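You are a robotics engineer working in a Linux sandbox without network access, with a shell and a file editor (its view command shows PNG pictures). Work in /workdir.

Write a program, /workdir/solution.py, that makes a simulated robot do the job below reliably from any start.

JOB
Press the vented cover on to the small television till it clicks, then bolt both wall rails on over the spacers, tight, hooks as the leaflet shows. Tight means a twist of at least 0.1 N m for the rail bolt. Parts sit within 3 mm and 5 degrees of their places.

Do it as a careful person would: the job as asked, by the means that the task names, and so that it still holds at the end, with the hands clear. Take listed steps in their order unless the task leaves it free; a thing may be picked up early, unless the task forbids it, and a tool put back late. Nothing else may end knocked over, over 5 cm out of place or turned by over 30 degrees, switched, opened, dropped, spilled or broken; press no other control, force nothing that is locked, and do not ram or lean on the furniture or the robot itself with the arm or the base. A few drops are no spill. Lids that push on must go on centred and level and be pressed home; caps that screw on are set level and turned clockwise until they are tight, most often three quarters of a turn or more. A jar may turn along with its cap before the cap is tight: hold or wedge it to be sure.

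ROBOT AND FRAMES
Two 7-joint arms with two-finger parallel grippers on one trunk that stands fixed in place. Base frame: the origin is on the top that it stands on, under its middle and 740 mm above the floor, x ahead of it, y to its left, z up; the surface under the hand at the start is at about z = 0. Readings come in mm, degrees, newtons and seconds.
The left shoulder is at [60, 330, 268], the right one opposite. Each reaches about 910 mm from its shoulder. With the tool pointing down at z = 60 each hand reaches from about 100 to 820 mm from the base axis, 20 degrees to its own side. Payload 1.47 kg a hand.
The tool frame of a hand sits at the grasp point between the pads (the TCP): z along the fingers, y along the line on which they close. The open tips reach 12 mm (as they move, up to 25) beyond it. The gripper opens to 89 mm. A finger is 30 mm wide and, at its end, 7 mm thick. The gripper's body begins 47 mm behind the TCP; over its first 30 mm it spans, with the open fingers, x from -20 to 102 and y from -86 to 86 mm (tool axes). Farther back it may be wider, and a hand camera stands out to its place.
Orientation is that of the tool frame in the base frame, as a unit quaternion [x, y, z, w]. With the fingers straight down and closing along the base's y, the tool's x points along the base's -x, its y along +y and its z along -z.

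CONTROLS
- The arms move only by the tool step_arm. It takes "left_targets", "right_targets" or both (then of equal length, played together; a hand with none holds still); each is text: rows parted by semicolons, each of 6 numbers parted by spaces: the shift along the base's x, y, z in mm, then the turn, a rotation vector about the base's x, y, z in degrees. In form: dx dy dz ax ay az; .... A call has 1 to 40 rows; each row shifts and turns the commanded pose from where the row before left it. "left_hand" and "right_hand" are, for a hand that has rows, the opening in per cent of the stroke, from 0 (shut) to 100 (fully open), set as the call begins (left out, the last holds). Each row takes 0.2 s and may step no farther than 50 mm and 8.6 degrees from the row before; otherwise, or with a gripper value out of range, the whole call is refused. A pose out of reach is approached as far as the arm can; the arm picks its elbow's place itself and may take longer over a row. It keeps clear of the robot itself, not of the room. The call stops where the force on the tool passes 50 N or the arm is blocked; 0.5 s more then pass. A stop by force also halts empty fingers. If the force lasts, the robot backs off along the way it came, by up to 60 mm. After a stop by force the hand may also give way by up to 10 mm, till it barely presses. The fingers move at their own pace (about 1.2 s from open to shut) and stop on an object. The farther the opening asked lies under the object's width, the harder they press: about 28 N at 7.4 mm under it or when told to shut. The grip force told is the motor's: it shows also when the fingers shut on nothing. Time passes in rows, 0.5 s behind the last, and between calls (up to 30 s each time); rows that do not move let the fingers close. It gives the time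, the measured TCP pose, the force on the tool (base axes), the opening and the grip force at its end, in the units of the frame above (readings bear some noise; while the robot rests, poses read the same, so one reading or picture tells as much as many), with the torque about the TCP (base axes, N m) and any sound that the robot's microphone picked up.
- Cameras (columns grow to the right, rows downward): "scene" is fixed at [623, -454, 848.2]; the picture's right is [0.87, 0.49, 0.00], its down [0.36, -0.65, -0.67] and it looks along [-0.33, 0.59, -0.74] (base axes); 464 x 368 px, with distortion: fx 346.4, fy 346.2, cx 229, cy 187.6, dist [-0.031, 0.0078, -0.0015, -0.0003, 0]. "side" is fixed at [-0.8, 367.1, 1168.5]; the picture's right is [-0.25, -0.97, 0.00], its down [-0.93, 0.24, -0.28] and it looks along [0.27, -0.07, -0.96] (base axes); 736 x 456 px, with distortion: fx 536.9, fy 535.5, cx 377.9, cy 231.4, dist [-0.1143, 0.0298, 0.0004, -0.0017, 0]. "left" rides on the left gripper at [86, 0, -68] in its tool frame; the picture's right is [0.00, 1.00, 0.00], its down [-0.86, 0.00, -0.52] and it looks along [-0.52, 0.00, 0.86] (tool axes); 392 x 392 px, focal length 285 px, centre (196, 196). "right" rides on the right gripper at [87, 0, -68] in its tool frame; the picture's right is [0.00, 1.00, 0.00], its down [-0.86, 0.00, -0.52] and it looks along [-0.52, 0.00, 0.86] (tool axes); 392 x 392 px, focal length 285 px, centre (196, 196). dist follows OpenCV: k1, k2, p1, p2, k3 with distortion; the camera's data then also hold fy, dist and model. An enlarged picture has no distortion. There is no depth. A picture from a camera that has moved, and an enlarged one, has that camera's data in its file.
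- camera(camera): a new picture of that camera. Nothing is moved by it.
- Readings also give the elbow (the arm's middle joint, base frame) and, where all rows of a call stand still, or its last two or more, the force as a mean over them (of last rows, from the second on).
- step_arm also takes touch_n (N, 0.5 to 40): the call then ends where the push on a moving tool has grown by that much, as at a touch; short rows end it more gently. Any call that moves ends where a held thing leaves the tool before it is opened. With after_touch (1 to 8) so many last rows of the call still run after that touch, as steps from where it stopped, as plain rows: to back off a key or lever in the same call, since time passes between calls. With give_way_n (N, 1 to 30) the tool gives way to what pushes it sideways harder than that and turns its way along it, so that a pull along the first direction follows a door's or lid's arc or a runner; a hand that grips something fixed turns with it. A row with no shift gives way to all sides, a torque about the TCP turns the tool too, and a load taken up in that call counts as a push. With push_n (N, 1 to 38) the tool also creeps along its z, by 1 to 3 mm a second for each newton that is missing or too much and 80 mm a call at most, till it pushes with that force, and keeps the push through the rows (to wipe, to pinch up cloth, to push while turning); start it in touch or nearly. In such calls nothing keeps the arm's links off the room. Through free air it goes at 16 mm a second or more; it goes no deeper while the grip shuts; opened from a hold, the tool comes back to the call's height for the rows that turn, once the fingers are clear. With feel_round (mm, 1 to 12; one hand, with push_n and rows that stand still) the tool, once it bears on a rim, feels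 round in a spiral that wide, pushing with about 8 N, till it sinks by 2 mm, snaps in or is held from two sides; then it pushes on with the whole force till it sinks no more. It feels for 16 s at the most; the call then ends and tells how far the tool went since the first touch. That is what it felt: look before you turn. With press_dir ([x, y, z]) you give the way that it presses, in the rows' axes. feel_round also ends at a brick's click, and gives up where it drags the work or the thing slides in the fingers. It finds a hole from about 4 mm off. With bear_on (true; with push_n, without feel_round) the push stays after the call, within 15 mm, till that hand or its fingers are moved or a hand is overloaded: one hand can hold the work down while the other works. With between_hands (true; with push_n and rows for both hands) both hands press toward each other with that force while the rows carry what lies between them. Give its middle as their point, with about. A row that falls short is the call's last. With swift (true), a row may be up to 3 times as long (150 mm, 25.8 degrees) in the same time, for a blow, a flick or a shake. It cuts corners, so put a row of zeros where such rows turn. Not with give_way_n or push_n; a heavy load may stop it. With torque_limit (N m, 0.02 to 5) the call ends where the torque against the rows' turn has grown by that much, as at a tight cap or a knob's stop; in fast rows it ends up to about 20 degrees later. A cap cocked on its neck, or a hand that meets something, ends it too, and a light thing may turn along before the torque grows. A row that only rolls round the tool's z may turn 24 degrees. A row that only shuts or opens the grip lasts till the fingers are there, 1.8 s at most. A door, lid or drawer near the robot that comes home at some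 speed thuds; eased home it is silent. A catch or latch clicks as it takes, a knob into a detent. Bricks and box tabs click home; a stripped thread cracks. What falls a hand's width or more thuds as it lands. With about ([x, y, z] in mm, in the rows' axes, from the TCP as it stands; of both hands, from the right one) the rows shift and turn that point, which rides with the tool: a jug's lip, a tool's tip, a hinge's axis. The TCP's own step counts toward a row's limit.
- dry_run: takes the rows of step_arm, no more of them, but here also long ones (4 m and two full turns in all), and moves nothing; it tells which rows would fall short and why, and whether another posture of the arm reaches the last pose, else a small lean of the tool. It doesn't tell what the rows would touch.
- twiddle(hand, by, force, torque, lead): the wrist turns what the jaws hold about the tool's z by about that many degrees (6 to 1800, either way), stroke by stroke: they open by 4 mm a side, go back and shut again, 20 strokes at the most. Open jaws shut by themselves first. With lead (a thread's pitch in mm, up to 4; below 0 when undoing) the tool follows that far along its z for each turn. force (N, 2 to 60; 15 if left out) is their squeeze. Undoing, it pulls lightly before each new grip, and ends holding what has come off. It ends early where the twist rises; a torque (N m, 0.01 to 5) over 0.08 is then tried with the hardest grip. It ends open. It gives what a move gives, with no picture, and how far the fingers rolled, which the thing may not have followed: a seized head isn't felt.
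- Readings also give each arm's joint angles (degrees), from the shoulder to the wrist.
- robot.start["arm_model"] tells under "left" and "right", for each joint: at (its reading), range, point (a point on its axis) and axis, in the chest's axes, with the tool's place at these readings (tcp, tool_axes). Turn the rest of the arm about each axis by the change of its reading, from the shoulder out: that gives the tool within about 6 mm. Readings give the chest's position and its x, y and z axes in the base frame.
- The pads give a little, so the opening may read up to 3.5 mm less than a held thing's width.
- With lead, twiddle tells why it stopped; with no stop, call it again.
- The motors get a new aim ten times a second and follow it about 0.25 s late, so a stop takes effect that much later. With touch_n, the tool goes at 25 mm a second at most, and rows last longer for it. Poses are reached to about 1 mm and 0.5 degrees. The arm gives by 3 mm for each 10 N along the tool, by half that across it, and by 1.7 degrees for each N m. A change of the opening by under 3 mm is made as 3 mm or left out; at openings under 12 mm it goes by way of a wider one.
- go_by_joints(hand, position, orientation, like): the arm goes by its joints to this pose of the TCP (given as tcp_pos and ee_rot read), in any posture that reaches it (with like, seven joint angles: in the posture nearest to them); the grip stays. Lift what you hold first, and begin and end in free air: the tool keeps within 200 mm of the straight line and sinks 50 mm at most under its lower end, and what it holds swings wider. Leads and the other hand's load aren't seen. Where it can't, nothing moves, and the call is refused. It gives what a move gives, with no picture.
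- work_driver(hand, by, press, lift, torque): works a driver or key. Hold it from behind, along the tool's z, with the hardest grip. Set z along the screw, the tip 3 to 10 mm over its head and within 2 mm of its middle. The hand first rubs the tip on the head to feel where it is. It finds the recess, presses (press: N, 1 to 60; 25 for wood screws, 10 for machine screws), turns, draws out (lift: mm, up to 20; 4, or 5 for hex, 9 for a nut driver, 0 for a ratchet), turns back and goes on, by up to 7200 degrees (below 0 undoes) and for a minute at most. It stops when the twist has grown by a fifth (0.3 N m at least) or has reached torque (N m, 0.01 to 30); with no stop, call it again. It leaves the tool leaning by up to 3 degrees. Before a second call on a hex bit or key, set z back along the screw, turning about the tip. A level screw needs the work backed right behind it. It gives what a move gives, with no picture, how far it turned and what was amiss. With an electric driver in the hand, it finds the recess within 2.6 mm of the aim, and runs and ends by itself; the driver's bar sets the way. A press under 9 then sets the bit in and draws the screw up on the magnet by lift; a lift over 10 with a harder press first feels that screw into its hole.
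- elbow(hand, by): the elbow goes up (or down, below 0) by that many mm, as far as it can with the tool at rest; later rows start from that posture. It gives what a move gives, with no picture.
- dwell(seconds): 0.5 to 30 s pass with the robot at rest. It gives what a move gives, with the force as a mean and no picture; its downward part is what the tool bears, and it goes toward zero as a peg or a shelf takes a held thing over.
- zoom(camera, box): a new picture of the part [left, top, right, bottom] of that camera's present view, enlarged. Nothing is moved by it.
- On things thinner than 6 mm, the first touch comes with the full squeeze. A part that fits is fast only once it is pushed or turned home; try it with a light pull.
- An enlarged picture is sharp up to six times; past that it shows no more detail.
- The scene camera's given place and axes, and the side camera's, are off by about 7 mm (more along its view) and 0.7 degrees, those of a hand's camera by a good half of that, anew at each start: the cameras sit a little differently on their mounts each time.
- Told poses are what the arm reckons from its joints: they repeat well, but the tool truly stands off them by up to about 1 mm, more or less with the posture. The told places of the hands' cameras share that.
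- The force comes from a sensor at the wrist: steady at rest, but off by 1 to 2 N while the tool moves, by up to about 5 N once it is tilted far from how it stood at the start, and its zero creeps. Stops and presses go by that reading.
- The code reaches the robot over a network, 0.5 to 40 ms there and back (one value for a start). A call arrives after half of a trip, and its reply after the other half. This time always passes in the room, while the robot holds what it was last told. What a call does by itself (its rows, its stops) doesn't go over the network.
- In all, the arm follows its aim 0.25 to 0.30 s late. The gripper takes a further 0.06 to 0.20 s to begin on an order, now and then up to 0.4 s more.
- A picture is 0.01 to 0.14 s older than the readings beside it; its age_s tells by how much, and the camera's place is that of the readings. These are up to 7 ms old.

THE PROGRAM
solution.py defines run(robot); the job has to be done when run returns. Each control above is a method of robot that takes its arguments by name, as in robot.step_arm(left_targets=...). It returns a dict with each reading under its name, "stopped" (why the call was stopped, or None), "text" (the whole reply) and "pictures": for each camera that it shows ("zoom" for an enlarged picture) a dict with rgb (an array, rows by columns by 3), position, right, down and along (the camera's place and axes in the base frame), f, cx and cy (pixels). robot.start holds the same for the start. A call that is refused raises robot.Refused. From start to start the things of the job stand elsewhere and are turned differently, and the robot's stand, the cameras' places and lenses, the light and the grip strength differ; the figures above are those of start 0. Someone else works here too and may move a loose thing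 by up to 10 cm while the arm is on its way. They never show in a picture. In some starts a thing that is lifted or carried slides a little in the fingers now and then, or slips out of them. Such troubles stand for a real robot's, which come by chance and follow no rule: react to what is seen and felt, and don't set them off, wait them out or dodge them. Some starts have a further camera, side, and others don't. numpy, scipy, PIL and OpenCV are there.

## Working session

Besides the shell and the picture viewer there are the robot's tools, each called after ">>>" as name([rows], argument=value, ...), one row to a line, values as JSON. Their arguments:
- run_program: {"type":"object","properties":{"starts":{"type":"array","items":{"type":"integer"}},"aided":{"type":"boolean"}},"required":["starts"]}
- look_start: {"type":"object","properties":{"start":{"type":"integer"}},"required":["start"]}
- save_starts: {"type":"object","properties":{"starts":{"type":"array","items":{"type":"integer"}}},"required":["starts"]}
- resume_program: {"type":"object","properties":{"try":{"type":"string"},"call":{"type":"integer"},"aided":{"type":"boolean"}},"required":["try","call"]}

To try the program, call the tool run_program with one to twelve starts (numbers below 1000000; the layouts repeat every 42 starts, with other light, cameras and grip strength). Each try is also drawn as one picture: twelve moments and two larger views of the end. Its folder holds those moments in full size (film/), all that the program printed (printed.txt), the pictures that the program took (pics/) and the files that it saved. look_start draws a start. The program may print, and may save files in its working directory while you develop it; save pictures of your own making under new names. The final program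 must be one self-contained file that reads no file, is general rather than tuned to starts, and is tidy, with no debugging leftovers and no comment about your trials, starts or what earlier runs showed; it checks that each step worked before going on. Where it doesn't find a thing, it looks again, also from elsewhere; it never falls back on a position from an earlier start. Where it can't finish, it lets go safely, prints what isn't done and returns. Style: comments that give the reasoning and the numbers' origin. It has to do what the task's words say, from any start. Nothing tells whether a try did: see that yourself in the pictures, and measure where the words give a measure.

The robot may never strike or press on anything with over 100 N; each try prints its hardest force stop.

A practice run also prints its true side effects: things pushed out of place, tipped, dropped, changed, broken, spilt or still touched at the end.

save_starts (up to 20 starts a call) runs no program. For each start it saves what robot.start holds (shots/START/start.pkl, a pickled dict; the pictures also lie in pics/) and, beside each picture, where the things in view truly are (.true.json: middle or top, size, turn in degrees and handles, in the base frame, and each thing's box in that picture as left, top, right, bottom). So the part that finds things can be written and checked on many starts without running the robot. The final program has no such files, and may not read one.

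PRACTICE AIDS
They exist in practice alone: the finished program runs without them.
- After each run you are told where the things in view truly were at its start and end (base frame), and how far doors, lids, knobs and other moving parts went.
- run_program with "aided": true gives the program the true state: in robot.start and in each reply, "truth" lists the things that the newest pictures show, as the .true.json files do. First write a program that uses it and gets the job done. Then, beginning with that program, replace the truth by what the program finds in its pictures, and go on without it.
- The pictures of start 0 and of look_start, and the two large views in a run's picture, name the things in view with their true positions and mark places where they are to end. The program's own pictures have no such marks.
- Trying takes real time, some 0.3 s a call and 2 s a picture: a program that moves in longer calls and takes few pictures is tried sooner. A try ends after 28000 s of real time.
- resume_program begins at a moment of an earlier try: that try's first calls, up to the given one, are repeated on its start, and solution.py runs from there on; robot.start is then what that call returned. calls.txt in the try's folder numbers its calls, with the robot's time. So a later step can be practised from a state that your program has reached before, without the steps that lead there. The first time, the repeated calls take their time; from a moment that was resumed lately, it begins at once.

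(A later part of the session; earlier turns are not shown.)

```bash
cd /workdir && cat src/p0_head.py src/p1_geom.py src/p2_arm.py
```

```text
"""Fit the vented cover, four spacers, two wall rails and four bolts to a small television.

The order is the leaflet's: cover (pressed till it snaps), spacers, rails with their hooks toward
the top of the set, bolts, and last the electric driver, which then goes back into its block.

All is found with the two hand cameras, which are first calibrated on the television's four brass
bosses. Each part is measured before it is gripped, again in the fingers, and again where it ends.

Units are mm, degrees and newtons. Sizes of parts and furniture were measured in camera pictures;
those of the hand and its limits come from the robot's description.
"""
from contextlib import suppress
from dataclasses import dataclass, field, replace

import cv2
import numpy as np
from scipy import ndimage
from scipy.optimize import least_squares
from scipy.sparse.csgraph import dijkstra
from scipy.spatial.transform import Rotation


class Trouble(Exception):
    """A step did not work; the caller may try it another way."""


# ------------------------------------------------------------------------------------ geometry

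UP = np.array([0.0, 0.0, 1.0])


def norm(v):
    return np.linalg.norm(v, axis=-1)


def wrap(degrees, period=360.0):
    return (degrees + period / 2) % period - period / 2


def bearing(v):
    return np.degrees(np.arctan2(v[..., 1], v[..., 0]))


def spin(axis, degrees):
    """Rotation matrices about a unit axis, one for each angle."""
    k = np.cross(np.eye(3), axis)
    a = np.radians(np.asarray(degrees, float))[..., None, None]
    return np.eye(3) + np.sin(a) * k + (1 - np.cos(a)) * (k @ k)


def down(yaw, pitch=0.0):
    """Tool axes with the fingers down and the camera looking toward `yaw`.

    The fingers always close level. A positive pitch raises the camera over them.
    """
    return spin(UP, yaw) @ spin([0, 1, 0], pitch) @ np.diag([-1.0, 1.0, -1.0])


def grid(*axes):
    """All combinations of the given values, one column for each axis."""
    return [a.ravel() for a in np.meshgrid(*axes, indexing="ij")]


@dataclass
class Pose:
    p: np.ndarray
    R: np.ndarray = field(default_factory=lambda: np.eye(3))

    def __post_init__(self):
        self.p = np.array(self.p, float)

    def __call__(self, points):
        return np.asarray(points, float) @ self.R.T + self.p

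    def __mul__(self, other):
        return Pose(self(other.p), self.R @ other.R)

    def inverse(self):
        return Pose(-self.p @ self.R, self.R.T)

    def shifted(self, by):
        return Pose(self.p + by, self.R)

    @property
    def yaw(self):
        return float(bearing(self.R[:, 0]))

    @property
    def tilt(self):
        return float(np.degrees(np.arccos(np.clip(self.R[2, 2], -1, 1))))


def nudge(v):
    """A pose from a shift and a rotation vector in degrees."""
    return Pose(v[:3], Rotation.from_rotvec(np.transpose(v[3:6]), degrees=True).as_matrix())


def level(x, y, z=0.0, yaw=0.0):
    return Pose([x, y, z], spin(UP, yaw))


def match(points, places):
    """The level pose that takes points as near as can be to their places."""
    a, b = points @ [1, 1j, 0], places @ [1, 1j, 0]
    turn = np.angle(np.vdot(a - a.mean(), b - b.mean()))
    shift = b.mean() - a.mean() * np.exp(1j * turn)
    return level(shift.real, shift.imag, 0, np.degrees(turn))


def turn_between(start, end):
    """The rotation vector, in degrees, that takes one set of axes to another."""
    return Rotation.from_matrix(end @ start.T).as_rotvec(degrees=True)


# ---------------------------------------------------------------------------- arm and hand model

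STROKE = 88.8
CAMERA_PLACE = np.array([86.7, 0.0, -68.2])
CAMERA_AXES = np.array([[0, 1, 0], [-0.856, 0, -0.517], [-0.517, 0, 0.856]]).T
WRIST_REACH = 645.0     # shoulder to wrist is 649 with the elbow straight, where control is poor
JOINT_MARGIN = 4.0


def finger_reach(opening):
    """How far the tips stand beyond the TCP: 12 open, 25 shut, as they swing on 55 mm links."""
    return np.sqrt(55.0**2 - (35.5 - (STROKE - opening) / 2) ** 2) - 30.0


def hand_balls(opening):
    """The hand as balls (x, y, z, radius) in the tool frame; the first 32 are the fingers."""
    tip, half = finger_reach(opening), opening / 2
    balls = [(x, s * (half + 3.5), tip - back, 3.5)
             for s in (-1, 1) for back in (3.5, 10) for x in np.linspace(-11.5, 11.5, 5)]
    balls += [(x, s * (half + 6), tip - back, 6.5)
              for s in (-1, 1) for back in (19, 31) for x in (-9, 0, 9)]
    for s in (-1, 1):
        balls += [(0, s * (half + 10), tip - 48, 16), (0, s * (half + 22), -48, 20),
                  (0, s * 18, -85, 40), (0, s * 18, -120, 40)]
    balls += [(-25, 0, -105, 28), (*CAMERA_PLACE, 24), (58, 0, -100, 20),
              (0, 0, -170, 50), (0, 0, -215, 55)]
    return np.array(balls)


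class Chain:
    """Kinematics of one arm, for many postures at once."""

    def __init__(self, start, side):
        model = start["arm_model"][side]
        chest = Pose(start["chest position"], np.array(start["chest axes"]).T)
        self.zero = np.array(model["at"])
        self.low, self.high = np.array(model["range"]).T
        self.low[1] = -75.0     # leaning back farther folds the hand on to the shoulder
        self.points = chest(model["point"])
        self.axes = np.array(model["axis"]) @ chest.R.T
        self.axes /= norm(self.axes)[:, None]
        self.tool = chest * Pose(model["tcp"], np.array(model["tool_axes"]).T)
        self.shoulder = self.points[1]

    def forward(self, q):
        """Tool places and axes, and each joint's point and axis."""
        q = np.atleast_2d(q)
        R, t = np.tile(np.eye(3), (len(q), 1, 1)), np.zeros((len(q), 3))
        points, axes = [], []
        for i in range(7):
            points.append(R @ self.points[i] + t)
            axes.append(R @ self.axes[i])
            R = R @ spin(self.axes[i], q[:, i] - self.zero[i])
            t = points[i] - R @ self.points[i]
        return R @ self.tool.p + t, R @ self.tool.R, np.stack(points, 1), np.stack(axes, 1)

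    def pose(self, q):
        p, R, _, _ = self.forward(q)
        return Pose(p[0], R[0])

    def solve(self, p, R, q, rounds=25):
        """Damped least squares from q, the way the arm's own controller moves; (q, reached)."""
        q = np.array(np.atleast_2d(q))
        low, high = self.low + JOINT_MARGIN, self.high - JOINT_MARGIN
        free = np.ones_like(q)
        for _ in range(rounds):
            tcp, axes, points, joints = self.forward(q)
            # 200 mm for a radian weighs a turn like the shift that it gives the wrist.
            miss = np.c_[p - tcp, 100 * np.cross(axes, R, axis=-2).sum(-1)]
            if norm(miss).max() < 0.05:
                break
            J = np.concatenate([np.cross(joints, tcp[:, None] - points), 200 * joints], -1)
            push = np.linalg.solve((J * free[..., None]).mT @ J + 60 * np.eye(6), miss[..., None])
            wish = np.degrees(J @ push)[..., 0]
            step = wish * free
            q = np.clip(q + step * (20 / np.maximum(20, abs(step).max(1)))[:, None], low, high)
            free = np.where((q <= low) & (wish < 0) | (q >= high) & (wish > 0), 0.0, 1.0)
        facing = (axes * R).sum((-1, -2)) > 2.9
        return q, (norm(miss) < 0.5) & facing & (norm(points[:, 4] - self.shoulder) < WRIST_REACH)

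    def postures(self, p, R, swivel=0.0):
        """Solve from a plain elbow-up posture that faces each target, the elbow swung aside."""
        q = np.tile([0.0, -10.0, swivel, 120.0, 0.0, 70.0, 0.0], (len(p), 1))
        wrist = p - 150 * R[..., 2]
        ahead = self.forward(q[0])[0][0] - self.shoulder
        q[:, 0] = wrap(bearing(wrist - self.shoulder) - bearing(ahead)) * self.axes[0, 2]
        _, axes, _, joints = self.forward(q)
        roll = np.arctan2((np.cross(axes[..., 1], R[..., 1]) * joints[:, 6]).sum(-1),
                          (axes[..., 1] * R[..., 1]).sum(-1))
        q[:, 6] = np.degrees(roll)
        return self.solve(p, R, q)

    def strain(self, q):
        """A cost that grows near the joints' ends, with a twisted arm and at full stretch."""
        room = np.minimum(q - self.low, self.high - q)
        stretch = norm(self.forward(q)[2][:, 4] - self.shoulder)
        return ((np.maximum(0, 18 - room) ** 2).sum(-1) / 100 + abs(q[:, [2, 4]]).sum(-1) / 80
                + np.maximum(0, stretch - WRIST_REACH + 30) / 15)

    def balls(self, q, hand):
        """Centres and radii of the balls that stand for the hand and, last six, the links."""
        tcp, axes, points, _ = self.forward(q)
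        shoulder, elbow, wrist = points[:, 1], points[:, 3], points[:, 4]
        links = [(2 * shoulder + elbow) / 3, (shoulder + 2 * elbow) / 3, elbow,
                 (2 * elbow + wrist) / 3, (elbow + 2 * wrist) / 3, wrist]
        centres = np.concatenate([hand[:, :3] @ axes.mT + tcp[:, None], np.stack(links, 1)], 1)
        return centres, np.r_[hand[:, 3], 80, 80, 115, 75, 70, 90]


def prism(centre, yaw, half_x, half_y, top, rounding=0.0):
    """An obstacle that stands on the table: a box, or with `rounding` a cylinder."""
    return [centre[0], centre[1], yaw, half_x, half_y, rounding, top]


def prism_gaps(points, prisms):
    """The distance from each point to the nearest prism, negative inside."""
    x, y, yaw, half_x, half_y, rounding, top = np.array(prisms, np.float32).T
    px, py, pz = np.moveaxis(points.astype(np.float32), -1, 0)[..., None]
    c, s = np.cos(np.radians(yaw)), np.sin(np.radians(yaw))
    u = abs((px - x) * c + (py - y) * s) - half_x
    v = abs((py - y) * c - (px - x) * s) - half_y
    aside = np.hypot(np.maximum(u, 0), np.maximum(v, 0)) + np.minimum(np.maximum(u, v), 0) - rounding
    above = pz - top
    outside = np.hypot(np.maximum(aside, 0), np.maximum(above, 0))
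    return (outside + np.minimum(np.maximum(aside, above), 0)).min(-1)


def ball_gaps(points, balls):
    return (norm(points[..., None, :] - balls[:, :3]) - balls[:, 3]).min(-1)


# ----------------------------------------------------------------------------------- the things

# Each kind as solids (x, y, half length, half width, rounding, bottom, top) in its own frame, whose
# origin is the middle of its underside. x runs from the cover's label to its vents, along a rail
# to its hook and along the blocks. The driver's origin is its tip.
SHAPES = {
    "cover": [(0, 0, 80, 85, 0, 0, 23), (5, 0, 35, 18, 0, 23, 39)],
    "spacer": [(0, 0, 0, 0, 8, 0, 14)],
    "rail": [(0, 0, 100, 16.9, 0, 0, 2), (0, -16, 99.9, 1, 0, 0.1, 12), (0, 16, 99.9, 1, 0, 0.1, 12),
             (90, 0, 10, 15, 0, 24, 26), (99, 0, 0.9, 14.9, 0, 1, 25)],
    "bolt": [(0, 0, 0, 0, 3, 0, 22), (0, 0, 0, 0, 5.5, 22, 26)],
    "driver": [(0, 0, 21, 21, 0, 90, 220), (0, 0, 8, 34, 0, 95, 110), (0, 0, 0, 0, 4, 0, 90)],
    "tool block": [(0, 0, 53, 35, 0, 0, 70)],
    "bolt block": [(0, 0, 68, 15, 0, 0, 18)],
}
BOSS_TOP = 55.0
BOSSES = np.array([[-50, -50, 0], [50, -50, 0], [-50, 50, 0], [50, 50, 0]], float)
DRIVER_TOP = 226.0      # as it stands in its block, its tip 6 mm over the bench
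TRANSIT_GAP = 20.0
STILL = np.zeros(6)


@dataclass(eq=False)
class Thing:
    kind: str
    pose: Pose
    shape: list = None
    fitted: bool = False
    failed: list = field(default_factory=list)      # (arm, tool axes) of grasps that did not work

    def __post_init__(self):
        self.shape = self.shape or SHAPES[self.kind]

    @property
    def toppled(self):
        return self.pose.tilt > 20

    def solids(self, count=24):
        """The corners of each of its convex solids, in its own frame."""
        a = (np.arange(count) + 0.5) * 2 * np.pi / count
        round_ = np.c_[np.cos(a), np.sin(a)]
        return [np.unique([(*p, z) for p in np.sign(round_) * (length, width) + rounding * round_ + (x, y)
                           for z in (bottom, top)], axis=0)
                for x, y, length, width, rounding, bottom, top in self.shape]

    def points(self):
        """Its corners and the points half way between them, close enough to test for a collision."""
        return np.concatenate([np.unique((s[:, None] + s).reshape(-1, 3) / 2, axis=0) for s in self.solids(4)])

    def middle(self):
        return self.pose([0, 0, max(solid[-1] for solid in self.shape) / 2])

    def prisms(self):
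        if self.toppled:
            corners = self.pose(np.concatenate(self.solids()))
            return [prism(self.middle(), 0, 0, 0, corners[:, 2].max(), norm((corners - self.middle())[:, :2]).max())]
        return [prism(self.pose([x, y, 0]), self.pose.yaw, length, width, self.pose.p[2] + top, rounding)
                for x, y, length, width, rounding, _, top in self.shape]


class Room:
    """What the arms have to keep clear of."""

    def __init__(self):
        self.tv = None      # on the table under the middle of the bosses, x toward the set's top
        self.things = []
        self.surveyed = False
        # The mast between the arms leans back from a clamp at the origin and carries a camera.
        self.mast = np.array([(-0.25 * (z - 120), 0, z, 25) for z in range(120, 760, 40)]
                             + [(-150, 0, 800, 110)])

    def furniture(self):
        prisms = [prism((0, 0), 0, 0, 0, 50, 57), prism((0, 0), 0, 0, 0, 130, 40)]     # the clamp
        if self.tv is None:     # the driver or the leaflet could be anywhere ahead
            return prisms + [prism((600, 0), 0, 200, 900, 270)]
        # (x, y, half depth, half width, top) from the set: its mat, itself, its bay, the leaflet
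        # leaning back in four steps, the wall behind the bench and the shelf to its left.
        boxes = [(7, 0, 148, 230, 10), (7, 0, 136, 217, 36), (0, 0, 85, 90, BOSS_TOP)]
        boxes += [(210 + 48 * i, 0, 26, 215, 67 * (i + 1)) for i in range(4)]
        boxes += [(500, 0, 100, 2000, 2000), (-400, 940, 410, 250, 2000)]
        return prisms + [prism(self.tv([x, y, 0]), self.tv.yaw, a, b, top) for x, y, a, b, top in boxes]

    def on_bench(self, points, margin=0.0):
        """Which of these points are over the bench top, which is 1210 mm wide, the set midway."""
        x, y, _ = np.moveaxis(self.tv.inverse()(points), -1, 0)
        return (abs(y) < 605 - margin) & (x < 360 - margin) & (points[..., 0] > -40 + margin)

    def prisms(self, ignore=()):
        prisms = self.furniture() + [p for t in self.things if t not in ignore for p in t.prisms()]
        if self.tv and not self.surveyed:   # the driver could stand anywhere beside the set
            prisms += [prism(self.tv([200, side * 450, 0]), self.tv.yaw, 160, 180, 230) for side in (-1, 1)]
        return prisms


# ------------------------------------------------------------------------------------- the arms

class Link:
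    """Passes calls to the robot and keeps its newest readings."""

    def __init__(self, robot):
        self.robot = robot
        self.readings = dict(robot.start)

    def __call__(self, control, **arguments):
        try:
            reply = getattr(self.robot, control)(**arguments)
        except self.robot.Refused as refusal:
            raise Trouble(f"{control} was refused: {refusal}") from refusal
        self.readings.update(reply)
        return reply


class Arm:
    def __init__(self, link, side, room):
        self.link, self.side, self.room = link, side, room
        self.chain = Chain(link.robot.start, side)
        self.base = self.chain.shoulder * [1, 1, 0]
        self.other = None
        self.aim = self.pose            # the commanded pose, from which rows count
        self.camera_error = np.zeros(6)
        self.held = None                # the thing in the fingers
        self.grip = None                # and its pose in the tool frame
        self.width = None               # the opening with which it was taken
        self.home = None                # and where it was taken from
        self.parked = False

    def read(self, name):
        return np.array(self.link.readings[f"{self.side}_{name}"], float)

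    @property
    def pose(self):
        return Pose(self.read("tcp_pos"), Rotation.from_quat(self.read("ee_rot")).as_matrix())

    @property
    def q(self):
        return self.read("joint angles")

    @property
    def opening(self):
        return float(self.read("opening"))

    @property
    def load(self):
        """Where the held thing is."""
        return self.pose * self.grip

    # Clearance and routes

    def column(self):
        return [prism(self.base, 0, 0, 0, 14, 64), prism(self.base, 0, 0, 0, 230, 47)]

    def body(self):
        """The whole arm as balls, where it is now."""
        centres, radii = self.chain.balls(self.q, hand_balls(self.opening)[32:])
        return np.c_[centres[0], radii + 25]

    def gaps(self, q, opening=None, ignore=(), snug=False, with_other=True):
        """For each posture the least gap between arm, hand or load and anything else.

        With `snug` the hand is at work: its load may touch, and the fingers' gaps count sixfold.
        """
        hand = hand_balls(self.opening if opening is None else opening)
        if self.held and not snug:
            corners = self.grip(self.held.points())
            hand = np.r_[hand, np.c_[corners, np.zeros(len(corners))]]
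        centres, radii = self.chain.balls(q, hand)
        prisms = self.room.prisms([self.held, *ignore]) + self.other.column()
        gap = prism_gaps(centres, prisms)
        # The robot refuses ways that come near the other shoulder and the arm folded over it.
        far = np.r_[self.room.mast, [(*(self.other.chain.shoulder + z * UP), 170) for z in (0, 120, 240)]]
        far = np.r_[far, self.other.body()] if with_other else far
        gap[:, 32:] = np.minimum(gap[:, 32:], ball_gaps(centres[:, 32:], far))
        gap[:, 32:] = np.minimum(gap[:, 32:], centres[:, 32:, 2])
        own = np.minimum(prism_gaps(centres[:, :-6], self.column()),
                         norm(centres[:, :-6] - self.chain.shoulder) - 85)
        own[:, 32:] -= 14       # the robot keeps its camera some 20 mm off its own body
        gap[:, :-6] = np.minimum(gap[:, :-6], own)
        gap -= radii
        gap[:, :32] *= 6 if snug else 1
        return gap.min(1)

    def postures(self, p, R, swivels=(0, -50, 50), **clearance):
        """The best posture for each pose and its cost, which is infinite where there is none."""
        best, costs = np.zeros((len(p), 7)), np.full(len(p), np.inf)
        for swivel in swivels:
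            todo = np.flatnonzero(costs > 1.0)
            if not len(todo):
                break
            q, reached = self.chain.postures(p[todo], R[todo], swivel)
            todo, q = todo[reached], q[reached]
            if len(todo):
                gap = self.gaps(q, with_other=False, **clearance)
                cost = np.where(gap > 6, self.chain.strain(q) + np.maximum(0, 30 - gap) / 10, np.inf)
                better = cost < costs[todo]
                best[todo[better]], costs[todo[better]] = q[better], cost[better]
        return best, costs

    def is_free(self, start, end, need):
        steps = int(abs(end - start).max() / 2.5) + 2
        return self.gaps(np.linspace(start, end, steps)).min() >= need

    def route(self, goal):
        """Postures that lead to `goal`, by way of raised ones where the straight way is not free."""
        ends = np.array([self.q, goal])
        needs = np.minimum(TRANSIT_GAP, self.gaps(ends) - 2)
        if self.is_free(*ends, needs.min()):
            return [goal]
        tcp, axes, _, _ = self.chain.forward(ends)
        end, rise, pull = grid([0, 1], [50, 120, 220], [0, 0.3, -0.4])
        raised = tcp[end] + rise[:, None] * UP + pull[:, None] * (self.base - tcp[end]) * [1, 1, 0]
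        near, near_ok = self.chain.solve(raised, axes[end], ends[end])
        share, j2, j4 = grid(np.linspace(0, 1, 4), [-45, -20, 5], [100, 125, 145])
        between = ends[0] + share[:, None] * (ends[1] - ends[0])
        between[:, 1:6] = np.c_[j2, 0 * j2, j4, 0 * j2, 180 - j4 - j2]   # fingers down
        nodes = np.r_[near[near_ok], between]
        nodes = np.r_[ends, nodes[self.gaps(nodes) > TRANSIT_GAP]]
        needs = np.r_[needs, np.full(len(nodes) - 2, TRANSIT_GAP)]
        lengths = norm((nodes[:, None] - nodes) * [1, 1.5, 1, 1, 0.6, 0.6, 0.2]) + 20
        lengths[0, 1] = lengths[1, 0] = np.inf
        free = set()
        for _ in range(300):
            distance, before = dijkstra(lengths, indices=1, return_predecessors=True)
            if np.isinf(distance[0]):
                break
            path = [0]
            while path[-1] != 1:
                path.append(before[path[-1]])
            for a, b in zip(path, path[1:]):
                if (a, b) not in free and not self.is_free(nodes[a], nodes[b], min(needs[[a, b]])):
                    lengths[a, b] = lengths[b, a] = np.inf
                    break
                free.add((a, b))
            else:
                return list(nodes[path[1:]])
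        raise Trouble(f"the {self.side} arm has no free way")

    # Moves

    def travel(self, goal):
        """Go to a posture through free air, in pieces short enough to stay on the checked line."""
        self.parked = False
        for waypoint in self.route(goal):
            pieces = int(abs(waypoint - self.q)[:6].max() / 60) + 1
            for q in np.linspace(self.q, waypoint, pieces + 1)[1:]:
                pose = self.chain.pose(q)
                reply = self.link("go_by_joints", hand=self.side, position=pose.p.tolist(), like=q.tolist(),
                                  orientation=Rotation.from_matrix(pose.R).as_quat().tolist())
                self.aim = self.pose if reply["stopped"] else pose
                if reply["stopped"]:
                    raise Trouble(f"the {self.side} arm was stopped: {reply['stopped']}")

    def targets(self, rows):
        return {f"{self.side}_targets": ";".join(" ".join(f"{v:.3f}" for v in row) for row in rows)}

    def step(self, rows, opening=None, **options):
        """Play rows of step_arm and keep track of the commanded pose."""
        self.parked = False
        if opening is not None:
            options[f"{self.side}_hand"] = float(np.clip(100 * opening / STROKE, 0, 100))
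        reply = self.link("step_arm", **self.targets(rows), **options)
        total = np.sum(rows, 0)
        self.aim = Pose(self.aim.p + total[:3], nudge(total).R @ self.aim.R)
        if reply["stopped"] or "push_n" in options or "out of reach" in reply["text"]:
            self.aim = self.pose
        return reply

    def rows_to(self, target, stride):
        whole = np.r_[target.p - self.aim.p, turn_between(self.aim.R, target.R)]
        count = int(min(38, max(norm(whole[:3]) / stride, norm(whole[3:]) / 8) + 1))
        return [whole / count] * count

    def can_move(self, target):
        return "would fall short" not in self.link("dry_run", **self.targets(self.rows_to(target, 15)))["text"]

    def move(self, target, stride=35.0, **options):
        """Go straight to a pose, by `stride` mm a row at most, and come to rest there."""
        return self.step(self.rows_to(target, stride) + [STILL], **options)

    def settle(self, target, within=0.4):
        """Go to a pose and trim what friction in the joints leaves, which is up to 0.7 mm."""
        self.move(target)
        for gain in (0.8, 0.6, 0.4, 0.4):
            miss = target.p - self.pose.p
            if norm(miss[:2]) < within and abs(miss[2]) < 1.5:
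                return
            self.move(self.aim.shifted(gain * miss))
        if norm(target.p - self.pose.p) > 2:
            raise Trouble(f"the {self.side} hand does not get to its place")

    def rise(self, height, **options):
        return self.move(self.aim.shifted(height * UP), **options)

    def press(self, force, **options):
        return self.step([STILL] * 4, push_n=force, press_dir=[0, 0, -1], **options)

    def set_opening(self, opening):
        return self.step([STILL], opening)

    def park(self):
        """Fold the arm up high, turned as far from the middle of the bench as the shelf allows."""
        if self.parked:
            return
        turns = np.array([75.0, 50, 25, 0]) * np.sign(self.base[1])
        if self.room.tv is None and self.side == "left":
            turns = turns[-1:]      # the shelf's place is not known yet
        q, costs = self.postures(self.base + spin(UP, turns) @ [250, 0, 450], down(turns + 180), [0])
        self.travel(q[np.argmin(costs - abs(turns) / 100)])
        self.parked = True

    # Pictures

    def camera(self, tool=None):
        """The camera's pose (x right, y down, z along its view) for a tool pose."""
        return (tool or self.pose) * Pose(CAMERA_PLACE, CAMERA_AXES) * nudge(self.camera_error)

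    def picture(self, box):
        data = self.link("zoom", camera=self.side, box=[int(v) for v in box])["pictures"]["zoom"]
        # The picture's axes are told to more digits than the tool's quaternion.
        u, _, vt = np.linalg.svd(np.array([data["right"], data["down"], data["along"]]).T @ CAMERA_AXES.T)
        tool = Pose(self.read("tcp_pos"), u @ vt)
        centre = np.array([data["cx"], data["cy"]]) - 0.5       # told for pixel corners
        return Shot(data["rgb"].astype(np.float32), data["f"], centre, tool, self.camera(tool), self.opening)

    def look(self, target, width):
        """An enlarged picture of about `width` mm round a point."""
        x, y, depth = self.camera().inverse()(target)
        half = int(np.clip(FOCAL * width / depth / 2, 33, PICTURE / 2))     # sharp up to six times
        corner = np.clip(np.round(FOCAL * np.array([x, y]) / depth + PICTURE / 2 - half), 0, PICTURE - 2 * half)
        return self.picture([*corner, *(corner + 2 * half)])

    def panorama(self):
        """The whole view at twice the resolution, put together from its quarters."""
        if not self.held and self.opening < 80:
            self.set_opening(STROKE)
        half = PICTURE // 2
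        shots = [self.picture([x, y, x + half, y + half]) for y in (0, half) for x in (0, half)]
        # Each quarter has an exposure of its own, so match them along their seams.
        a, b, c, d = (shot.rgb for shot in shots)
        upper = np.hstack([a, b * a[:, -2:].sum() / b[:, :2].sum()])
        lower = np.hstack([c, d * c[:, -2:].sum() / d[:, :2].sum()])
        return replace(shots[0], rgb=np.vstack([upper, lower * upper[-2:].sum() / lower[:2].sum()]))


def viewpoints(target, distance, yaw, pitch):
    """Tool places and axes from which the camera looks at a point."""
    R = down(yaw, pitch)
    return target - R @ CAMERA_PLACE - (R @ CAMERA_AXES[:, 2]) * np.asarray(distance)[..., None], R
```

```bash
cd /workdir && cat src/p6_handle.py
```

```text
# -------------------------------------------------------------------------------- taking things

# How far back along the fingers the hand first looks at a part, and where it measures it again.
HOVER = {"cover": 150.0, "spacer": 90.0, "rail": 140.0, "bolt": 80.0, "driver": 110.0}
NEAR = {"cover": 40.0, "spacer": 30.0, "rail": 40.0, "bolt": 30.0, "driver": 80.0}
# How far over its place a part arrives: clear of all that can be on the set by then.
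OVER_SEAT = {"cover": 55.0, "spacer": 50.0, "rail": 60.0, "bolt": 55.0, "driver": 30.0}


@dataclass
class Grasp:
    arm: Arm
    thing: Thing
    tool: Pose          # in the thing's frame
    width: float
    opening: float
    q: np.ndarray = None


def grips(thing):
    """The ways to take a thing: (tool pose in its frame, width held, opening, cost).

    The fingers close level, but may lean about that line where the hand has no room upright.
    """
    pitches = [0] if thing.kind == "driver" else [0, 10, -10, 20, -20, 30, -30, 40, -40]
    # Turns of the hand, places along x, width, opening, and the height of the fingers' lowest
    # corner: as low as lets them stay clear of the cover or the rail once the part is in its place.
    ways = {
        "cover": [((0, 180), (0,), 36, 54, 25.0), ((90, 270), (5,), 70, 84, 25.0)],
        "spacer": [(range(0, 360, 15), (0,), 16, 28, 6.0)],
        "rail": [((0, 180), (0, -25, 25, -50), 34, 42, 2.0)],
        "bolt": [(range(0, 360, 15), (0,), 11, 24, 18.5)],
        # The red end of the direction bar, at +y, would hide the bit from the camera.
        "driver": [((0, 90, 180), (0,), 42, 64, 157.0)],
    }[thing.kind]
    for rank, (yaws, places, width, opening, low) in enumerate(ways):
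        for yaw, x, pitch in zip(*grid(yaws, places, pitches)):
            R = down(yaw, pitch)
            # A leaning pad is a V that points down, so hold a small part close to its corner.
            inset = max(4, 15 - abs(pitch) / 2) if width < 20 else 15
            on_pad = [-np.sign(pitch) * (15 - inset), 0, finger_reach(width)]
            height = low + inset * abs(np.sin(np.radians(pitch)))
            cost = rank + abs(x) / 25 + abs(pitch) / 8 + (pitch < 0) * abs(pitch) / 25
            yield Pose([x, 0, height] - R @ on_pad, R), width, opening, cost


def lying_grips(thing):
    """The ways to take a toppled spacer or bolt such that a quarter turn of the hand stands it up.

    The hand lies nearly flat either when it takes the part or when it sets it down. The places
    given for a corner of the pads keep them 1.3 mm over the bench both times.
    """
    width, ways = {"spacer": (16, [(180, 70, 15, (6.7, 0, 29.5)), (0, -20, -15, (6.7, 0, 11.6))]),
                   "bolt": (11, [(180, 60, 15, (4.8, 0, 27.5)), (0, -20, -15, (4.2, 0, 22.0))])}[thing.kind]
    for rank, (yaw, pitch, corner, place) in enumerate(ways):
        R = down(yaw, pitch)
        yield Pose(place - R @ [corner, 0, finger_reach(width)], R), width, width + 14, rank


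def held_as(kind, grip):
    """A part's pose in the tool frame; a round part's x is turned into the fingers' middle plane."""
    if kind not in ("spacer", "bolt"):
        return grip
    return grip * level(0, 0, 0, bearing(grip.R[1, :2] @ [[0, -1], [1, 0]]))


def seat_options(kind, seat):
    """The poses that will do for a part. Fingers that hold a bolt have to lie along the rail."""
    turns = {"spacer": range(0, 360, 30), "bolt": (0, 180), "driver": range(0, 360, 30)}.get(kind, (0,))
    return [seat * level(0, 0, 0, yaw) for yaw in turns]


def stack(poses):
    return np.array([pose.p for pose in poses]), np.array([pose.R for pose in poses])


def held_outline(kind, eye):
    """The edges of a part between the fingers that show from `eye`, in the part's frame."""
    toward = bearing(eye)
    near, far = (toward - 60, toward + 60), (toward + 120, toward + 240)
    if kind == "spacer":
        return np.r_[circle(8, 14 * UP, 0, 14, near), circle(8, 14 * UP, 0, 18, far),
                     circle(3.2, 14 * UP, 0, 20), circle(8, 0, 0, 18, near)]
    if kind == "bolt":
        return np.r_[circle(5.5, 22 * UP, 0, 12, near), circle(4.4, 26 * UP, 0, 24),
                     circle(2.9, 0.5 * UP, 0, 20, (toward - 80, toward + 80))]
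    if kind == "cover":
        holes = np.concatenate([circle(8.5, boss + 23 * UP, 0, 24) for boss in BOSSES])
        return np.r_[pierced(holes, eye, 2), oblong(0, 80, 85, 23, 0, 5)]
    if kind == "rail":
        return np.r_[pierced(rail_slots(0, 2), eye, 2), oblong(90, 10, 15, 26, 1)]
    # The lower edge of the driver's blue body; the bit itself mirrors whatever is round it.
    return moved(line([21, -13, 114.5], [21, 13, 114.5], 1, 16), level(0, 0, 0, 90 * round(toward / 90)))


class Handler(Scout):
    """Takes parts from the bench, carries them and puts them down."""

    def plan_grasp(self, thing, seats):
        """The best way for either arm to take a thing such that it can also bring it to all `seats`."""
        options = list(lying_grips(thing) if thing.toppled else grips(thing))
        p, R = stack([thing.pose * option[0] for option in options])
        openings = np.array([option[2] for option in options])
        best = (np.inf, None)
        for arm in self.arms:
            if norm(thing.pose.p - arm.base) > 850:
                continue
            costs = np.array([option[3] for option in options]) + 0.7 * arm.parked
            for tried, axes in thing.failed:    # within some 25 degrees of a grasp that failed
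                costs += 3 * (tried is arm) * ((R * axes).sum((1, 2)) > 2.8)
            hovers = np.zeros((len(options), 7))
            for opening in np.unique(openings):
                some = openings == opening
                hovers[some], cost = self.plan_approach(arm, thing, p[some], R[some], opening)
                costs[some] += cost
            onward = {}
            for i in np.argsort(costs):
                if costs[i] >= best[0]:
                    break
                tool, width, opening, _ = options[i]
                grip = held_as(thing.kind, tool.inverse())
                key = tuple(np.r_[grip.p, grip.R[0]].round(1))
                if key not in onward:
                    onward[key] = max((self.plan_seat(arm, thing, grip, width, seat)[2] for seat in seats), default=0)
                if costs[i] + onward[key] < best[0]:
                    best = (costs[i] + onward[key], Grasp(arm, thing, tool, width, opening, hovers[i]))
        return best[1]

    def plan_approach(self, arm, thing, p, R, opening):
        """For each tool pose at a thing: the posture to start from, and the cost of the way in."""
        around = dict(opening=opening, ignore=[thing], snug=True)
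        q, costs = arm.postures(p, R, **around)
        for back in np.array([0.3, 0.6, 1.0]) * HOVER[thing.kind]:
            live = np.flatnonzero(np.isfinite(costs))
            if len(live):
                q[live], reached = arm.chain.solve(p[live] - back * R[live, :, 2], R[live], q[live])
                costs[live[~reached | (arm.gaps(q[live], with_other=False, **around) < 6)]] = np.inf
        return q, costs + arm.chain.strain(q) / 2

    def plan_seat(self, arm, thing, grip, width, seat, clearance=0.0):
        """The best of a part's allowed poses in a seat: (that pose, the posture over it, cost)."""
        options = seat_options(thing.kind, seat)
        extra = np.zeros(len(options))
        if thing.kind == "driver":      # at full stretch the bit may lean a little toward the arm
            axis = np.cross(UP, arm.base - seat.p * [1, 1, 0])
            leans = [0, 1.5, 3]
            extra = np.repeat(leans, len(options))
            options = [Pose(o.p, spin(axis / norm(axis), lean) @ o.R) for lean in leans for o in options]
        p, R = stack([option * grip.inverse() for option in options])
        q, costs = arm.postures(p + clearance * UP, R, opening=width, ignore=[thing], snug=True)
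        q, reached = arm.chain.solve(p + OVER_SEAT[thing.kind] * UP, R, q)
        costs = np.where(reached, costs + extra + arm.chain.strain(q) / 2 + abs(q - arm.q)[:, 6] / 400, np.inf)
        return options[costs.argmin()], q[costs.argmin()], costs.min()

    def measure(self, arm, thing):
        """Measure a thing on the bench from close by; False if it is not where it was."""
        if thing.kind == "driver":
            found = list(BenchView(arm.look(thing.pose([0, 0, 220]), 90), self.room).drivers())
            pose, agreement = (found[0].pose, 1) if found else (None, 0)
        else:
            small = thing.kind in ("spacer", "bolt")
            view = BenchView(arm.look(thing.middle(), 60 if small else 260), self.room)
            pose, agreement = view.refine(thing, 4 if small else 6)
        note("measure", thing.kind, round(agreement, 2), None if pose is None else (pose.p - thing.pose.p).round(1))
        if agreement < 0.5 or norm(pose.p - thing.pose.p) > 6:
            return False
        thing.pose = pose
        return True

    def take(self, grasp):
        """Go to a thing, make sure of its place on the way down, grip it and lift it."""
        arm, thing, planned = grasp.arm, grasp.thing, grasp.thing.pose
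        thing.failed.append((arm, planned.R @ grasp.tool.R))
        self.go(arm, grasp.q)
        hover, self.lost_at = arm.aim, planned.p
        if thing.kind != "driver":
            self.scan(arm.picture([0, 0, PICTURE, PICTURE]))
        moved_by = norm(thing.pose(25 * np.eye(3)) - planned(25 * np.eye(3))).max()
        if thing not in self.room.things or moved_by > 8 or not self.measure(arm, thing):
            if thing in self.room.things and thing.pose is planned:
                self.room.things.remove(thing)
            raise Trouble(f"the {thing.kind} is not where it was")
        tool, near = thing.pose * grasp.tool, level(0, 0, -NEAR[thing.kind])
        if np.isinf(self.plan_approach(arm, thing, *stack([tool]), grasp.opening)[1][0]) or not arm.can_move(tool):
            raise Trouble(f"the hand has no room at the {thing.kind}")
        try:
            arm.move(tool * near, opening=grasp.opening)
            if not self.measure(arm, thing):
                raise Trouble(f"the {thing.kind} has been moved")
            tool = thing.pose * grasp.tool
            arm.settle(tool * near)
            self.close_on(arm, thing, Pose(tool.p + arm.aim.p - (tool * near).p, tool.R), grasp.width, grasp.opening)
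        except Trouble:
            arm.move(arm.aim * level(0, 0, -NEAR[thing.kind]))
            arm.move(hover)
            if thing.kind != "driver":
                self.scan(arm.picture([0, 0, PICTURE, PICTURE]))
            raise
        thing.failed.pop()
        arm.home = thing.pose
        note("grip", thing.kind, arm.side, arm.opening, (tool.p - arm.pose.p).round(1), round(180 - tool.tilt))
        arm.grip = held_as(thing.kind, Pose(arm.pose.p, tool.R).inverse() * thing.pose)
        arm.grip.p[1] = 0       # the fingers have centred it
        if thing.kind not in ("cover", "rail") and not thing.toppled:
            self.measure_grip(arm, lifted=False)
        arm.move(arm.aim * level(0, 0, -HOVER[thing.kind]))
        self.measure_grip(arm)

    def close_on(self, arm, thing, tool, width, opening):
        """Feel the way to a tool pose and grip the thing that should be there."""
        if arm.move(tool, touch_n=7)["stopped"] and norm(arm.pose.p - tool.p) > 3:
            raise Trouble(f"the fingers met something on the way to the {thing.kind}")
        arm.set_opening(0)
        if not -4 < arm.opening - width < 2:      # the pads give by up to 3.5 mm
            arm.set_opening(opening)
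            raise Trouble(f"the {thing.kind} is not between the fingers")
        arm.held, arm.width, thing.fitted = thing, arm.opening, False

    def fetch(self, kind, seats):
        """Have a part of this kind in a hand that can bring it to all `seats`; gives that arm."""
        for arm in self.arms:
            if arm.held:
                return arm
        if not self.loose(kind) and not self.survey(lambda: bool(self.loose(kind)), self.lost_at):
            raise Trouble(f"no {kind} is to be found")
        for second_look in (False, True):
            for thing in sorted(self.loose(kind), key=lambda t: (t.toppled, len(t.failed))):
                if second_look:     # from afar a part may seem toppled or hemmed in when it is not
                    self.scan(self.view(self.arms, thing.middle(), 260, pitches=(10, 25)).panorama())
                if thing not in self.room.things or thing.toppled and not second_look:
                    continue
                grasp = self.plan_grasp(thing, [] if thing.toppled else seats)
                if grasp:
                    self.take(grasp)
                    if not thing.toppled:
                        return grasp.arm
                    self.set_down(grasp.arm)
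                    return self.fetch(kind, seats)
        raise Trouble(f"no hand can take a {kind}")

    def check_hold(self, arm):
        """Notice a part that has left the fingers: they have then shut."""
        if arm.held and arm.opening < arm.width - 3:
            thing, arm.held, self.lost_at = arm.held, None, arm.pose.p
            self.room.things.remove(thing)
            raise Trouble(f"the {thing.kind} slipped out of the fingers")

    def measure_grip(self, arm, lifted=True):
        """Look how a part sits in the fingers.

        Till it is lifted its height is known, and the picture tells how far along the pads it is.
        From then on it can slide down and tip. One picture cannot tell that from a slide along the
        pads, which its weight does not cause.
        """
        self.check_hold(arm)
        kind, load = arm.held.kind, arm.load
        height, width, grain = {"spacer": (5, 44, 0.5), "bolt": (11, 50, 0.5), "driver": (100, 60, 0.7)}.get(kind, (15, 400, 1.3))
        shot = arm.look(load(height * UP), width)
        if kind == "driver":
            shot = shot.showing(150 + 80 * np.log((shot.rgb[..., 2] + 8) / (shot.rgb[..., 0] + 8)).clip(0, 1))
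        # A frame in the middle of the pads with the part's z and the line on which they close.
        across, upward = np.array([0.0, 1, 0]), arm.grip.R[:, 2]
        pad = Pose([0, 0, 18], np.c_[np.cross(across, upward), across, upward])
        outline = moved(held_outline(kind, load.inverse()(shot.camera.p)), pad.inverse() * arm.grip)
        spans = [0, 0.5, 10, 0, 8, 0] if lifted else [2.5, 0.5, 0, 0, 0, 0]
        if kind == "driver":            # one edge tells one thing
            spans = [0, 0, 14, 0, 0, 0] if lifted else [3, 0, 0, 0, 0, 0]
        pose, agreement = fit(shot, outline, shot.tool * pad, spans, grain)
        change = (shot.tool * pad).inverse() * pose
        note("in hand", kind, int(lifted), change.p.round(1), round(turn_between(np.eye(3), change.R)[1], 1), round(agreement, 2))
        # Less than three grains is no slide, but the error of this measurement.
        slid = norm(change(outline[:, :3]) - outline[:, :3]).mean() > 3 * grain
        if agreement > 0.5 and (slid or not lifted):
            arm.grip = pad * change * pad.inverse() * arm.grip
        peek(arm)

    def bring(self, arm, seat):
        """Carry what an arm holds to over its seat; gives the pose that it is to have there."""
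        # The grasp was chosen to leave room at the seat; do not give it up for a millimetre.
        seat, q, cost = self.plan_seat(arm, arm.held, arm.grip, arm.width, seat, clearance=4)
        if np.isinf(cost):
            raise Trouble(f"the {arm.held.kind} cannot be brought to its place")
        self.go(arm, q)
        self.measure_grip(arm)
        return seat

    def hold_at(self, arm, seat, height, within=0.4):
        arm.settle((seat * arm.grip.inverse()).shifted(height * UP), within)
        self.check_hold(arm)

    def lower(self, arm, seat, stride, force):
        """Lower the held part till it touches; gives how far over its seat it still is."""
        arm.rise(seat.p[2] - arm.load.p[2] - 1.5, stride=stride, touch_n=force)
        self.check_hold(arm)
        return arm.load.p[2] - seat.p[2]

    def let_go(self, arm, pose, opening, height):
        """Leave the held thing at `pose` and draw the hand straight up; gives where the hand was."""
        tool = arm.pose
        arm.held.pose, arm.held = pose, None
        arm.set_opening(opening)
        arm.rise(height, stride=20)
        arm.aim = arm.pose
        return tool

    def set_down(self, arm):
        """Put the held thing where it was taken from, or a small part upright on a free spot near that."""
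        thing, places, opening = arm.held, [arm.home], arm.width + 12
        if thing.kind in ("spacer", "bolt"):
            spots = arm.home.p * [1, 1, 0] + np.column_stack(grid(*[range(-300, 301, 50)] * 2, [0]))
            spots = spots[self.room.on_bench(spots, 80) & (prism_gaps(spots, self.room.prisms([thing])) > 45)]
            spots = spots[np.argsort(norm(spots - arm.home.p))[:20]]
            places = [level(*spot, yaw) for spot in spots for yaw in range(0, 360, 30)] or places
        q, costs = self.plan_approach(arm, thing, *stack([place * arm.grip.inverse() for place in places]), opening)
        costs += norm(stack(places)[0] - arm.home.p) / 100
        if np.isinf(costs.min()):
            raise Trouble(f"the {thing.kind} cannot be set down")
        place = places[costs.argmin()]
        self.go(arm, q[costs.argmin()])
        self.measure_grip(arm)
        if thing.kind == "driver":
            place = self.sheathe(arm, place)
        else:
            self.hold_at(arm, place, 15, within=2)
            self.lower(arm, place, 1, 2.5)
        self.let_go(arm, place, opening, NEAR[thing.kind] + 20)

    def sheathe(self, arm, home):
        """Put the driver's bit into the hole in its block, which is 4.8 mm in radius and 64 deep."""
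        mouth = home([0, 0, 64])
        for reach in (5, 50):
            hole = find_ring(arm.look(mouth, 30 + 2 * reach), mouth, 4.8, 0, reach)
            note("hole", None if hole is None else (hole - mouth).round(1))
            if hole is not None:
                break
        else:
            raise Trouble("the hole in the driver's block was not found")
        home = home.shifted(hole - mouth)
        self.hold_at(arm, home, 70, within=0.6)
        if self.lower(arm, home, 4, 5) > 6:     # the tip or the bit's shoulder is on the rim
            arm.press(5, feel_round=4)
            self.lower(arm, home, 4, 8)
        note("home", arm.load.p[2] - home.p[2])
        if arm.load.p[2] - home.p[2] > 6:
            raise Trouble("the driver does not go into its block")
        return home
```

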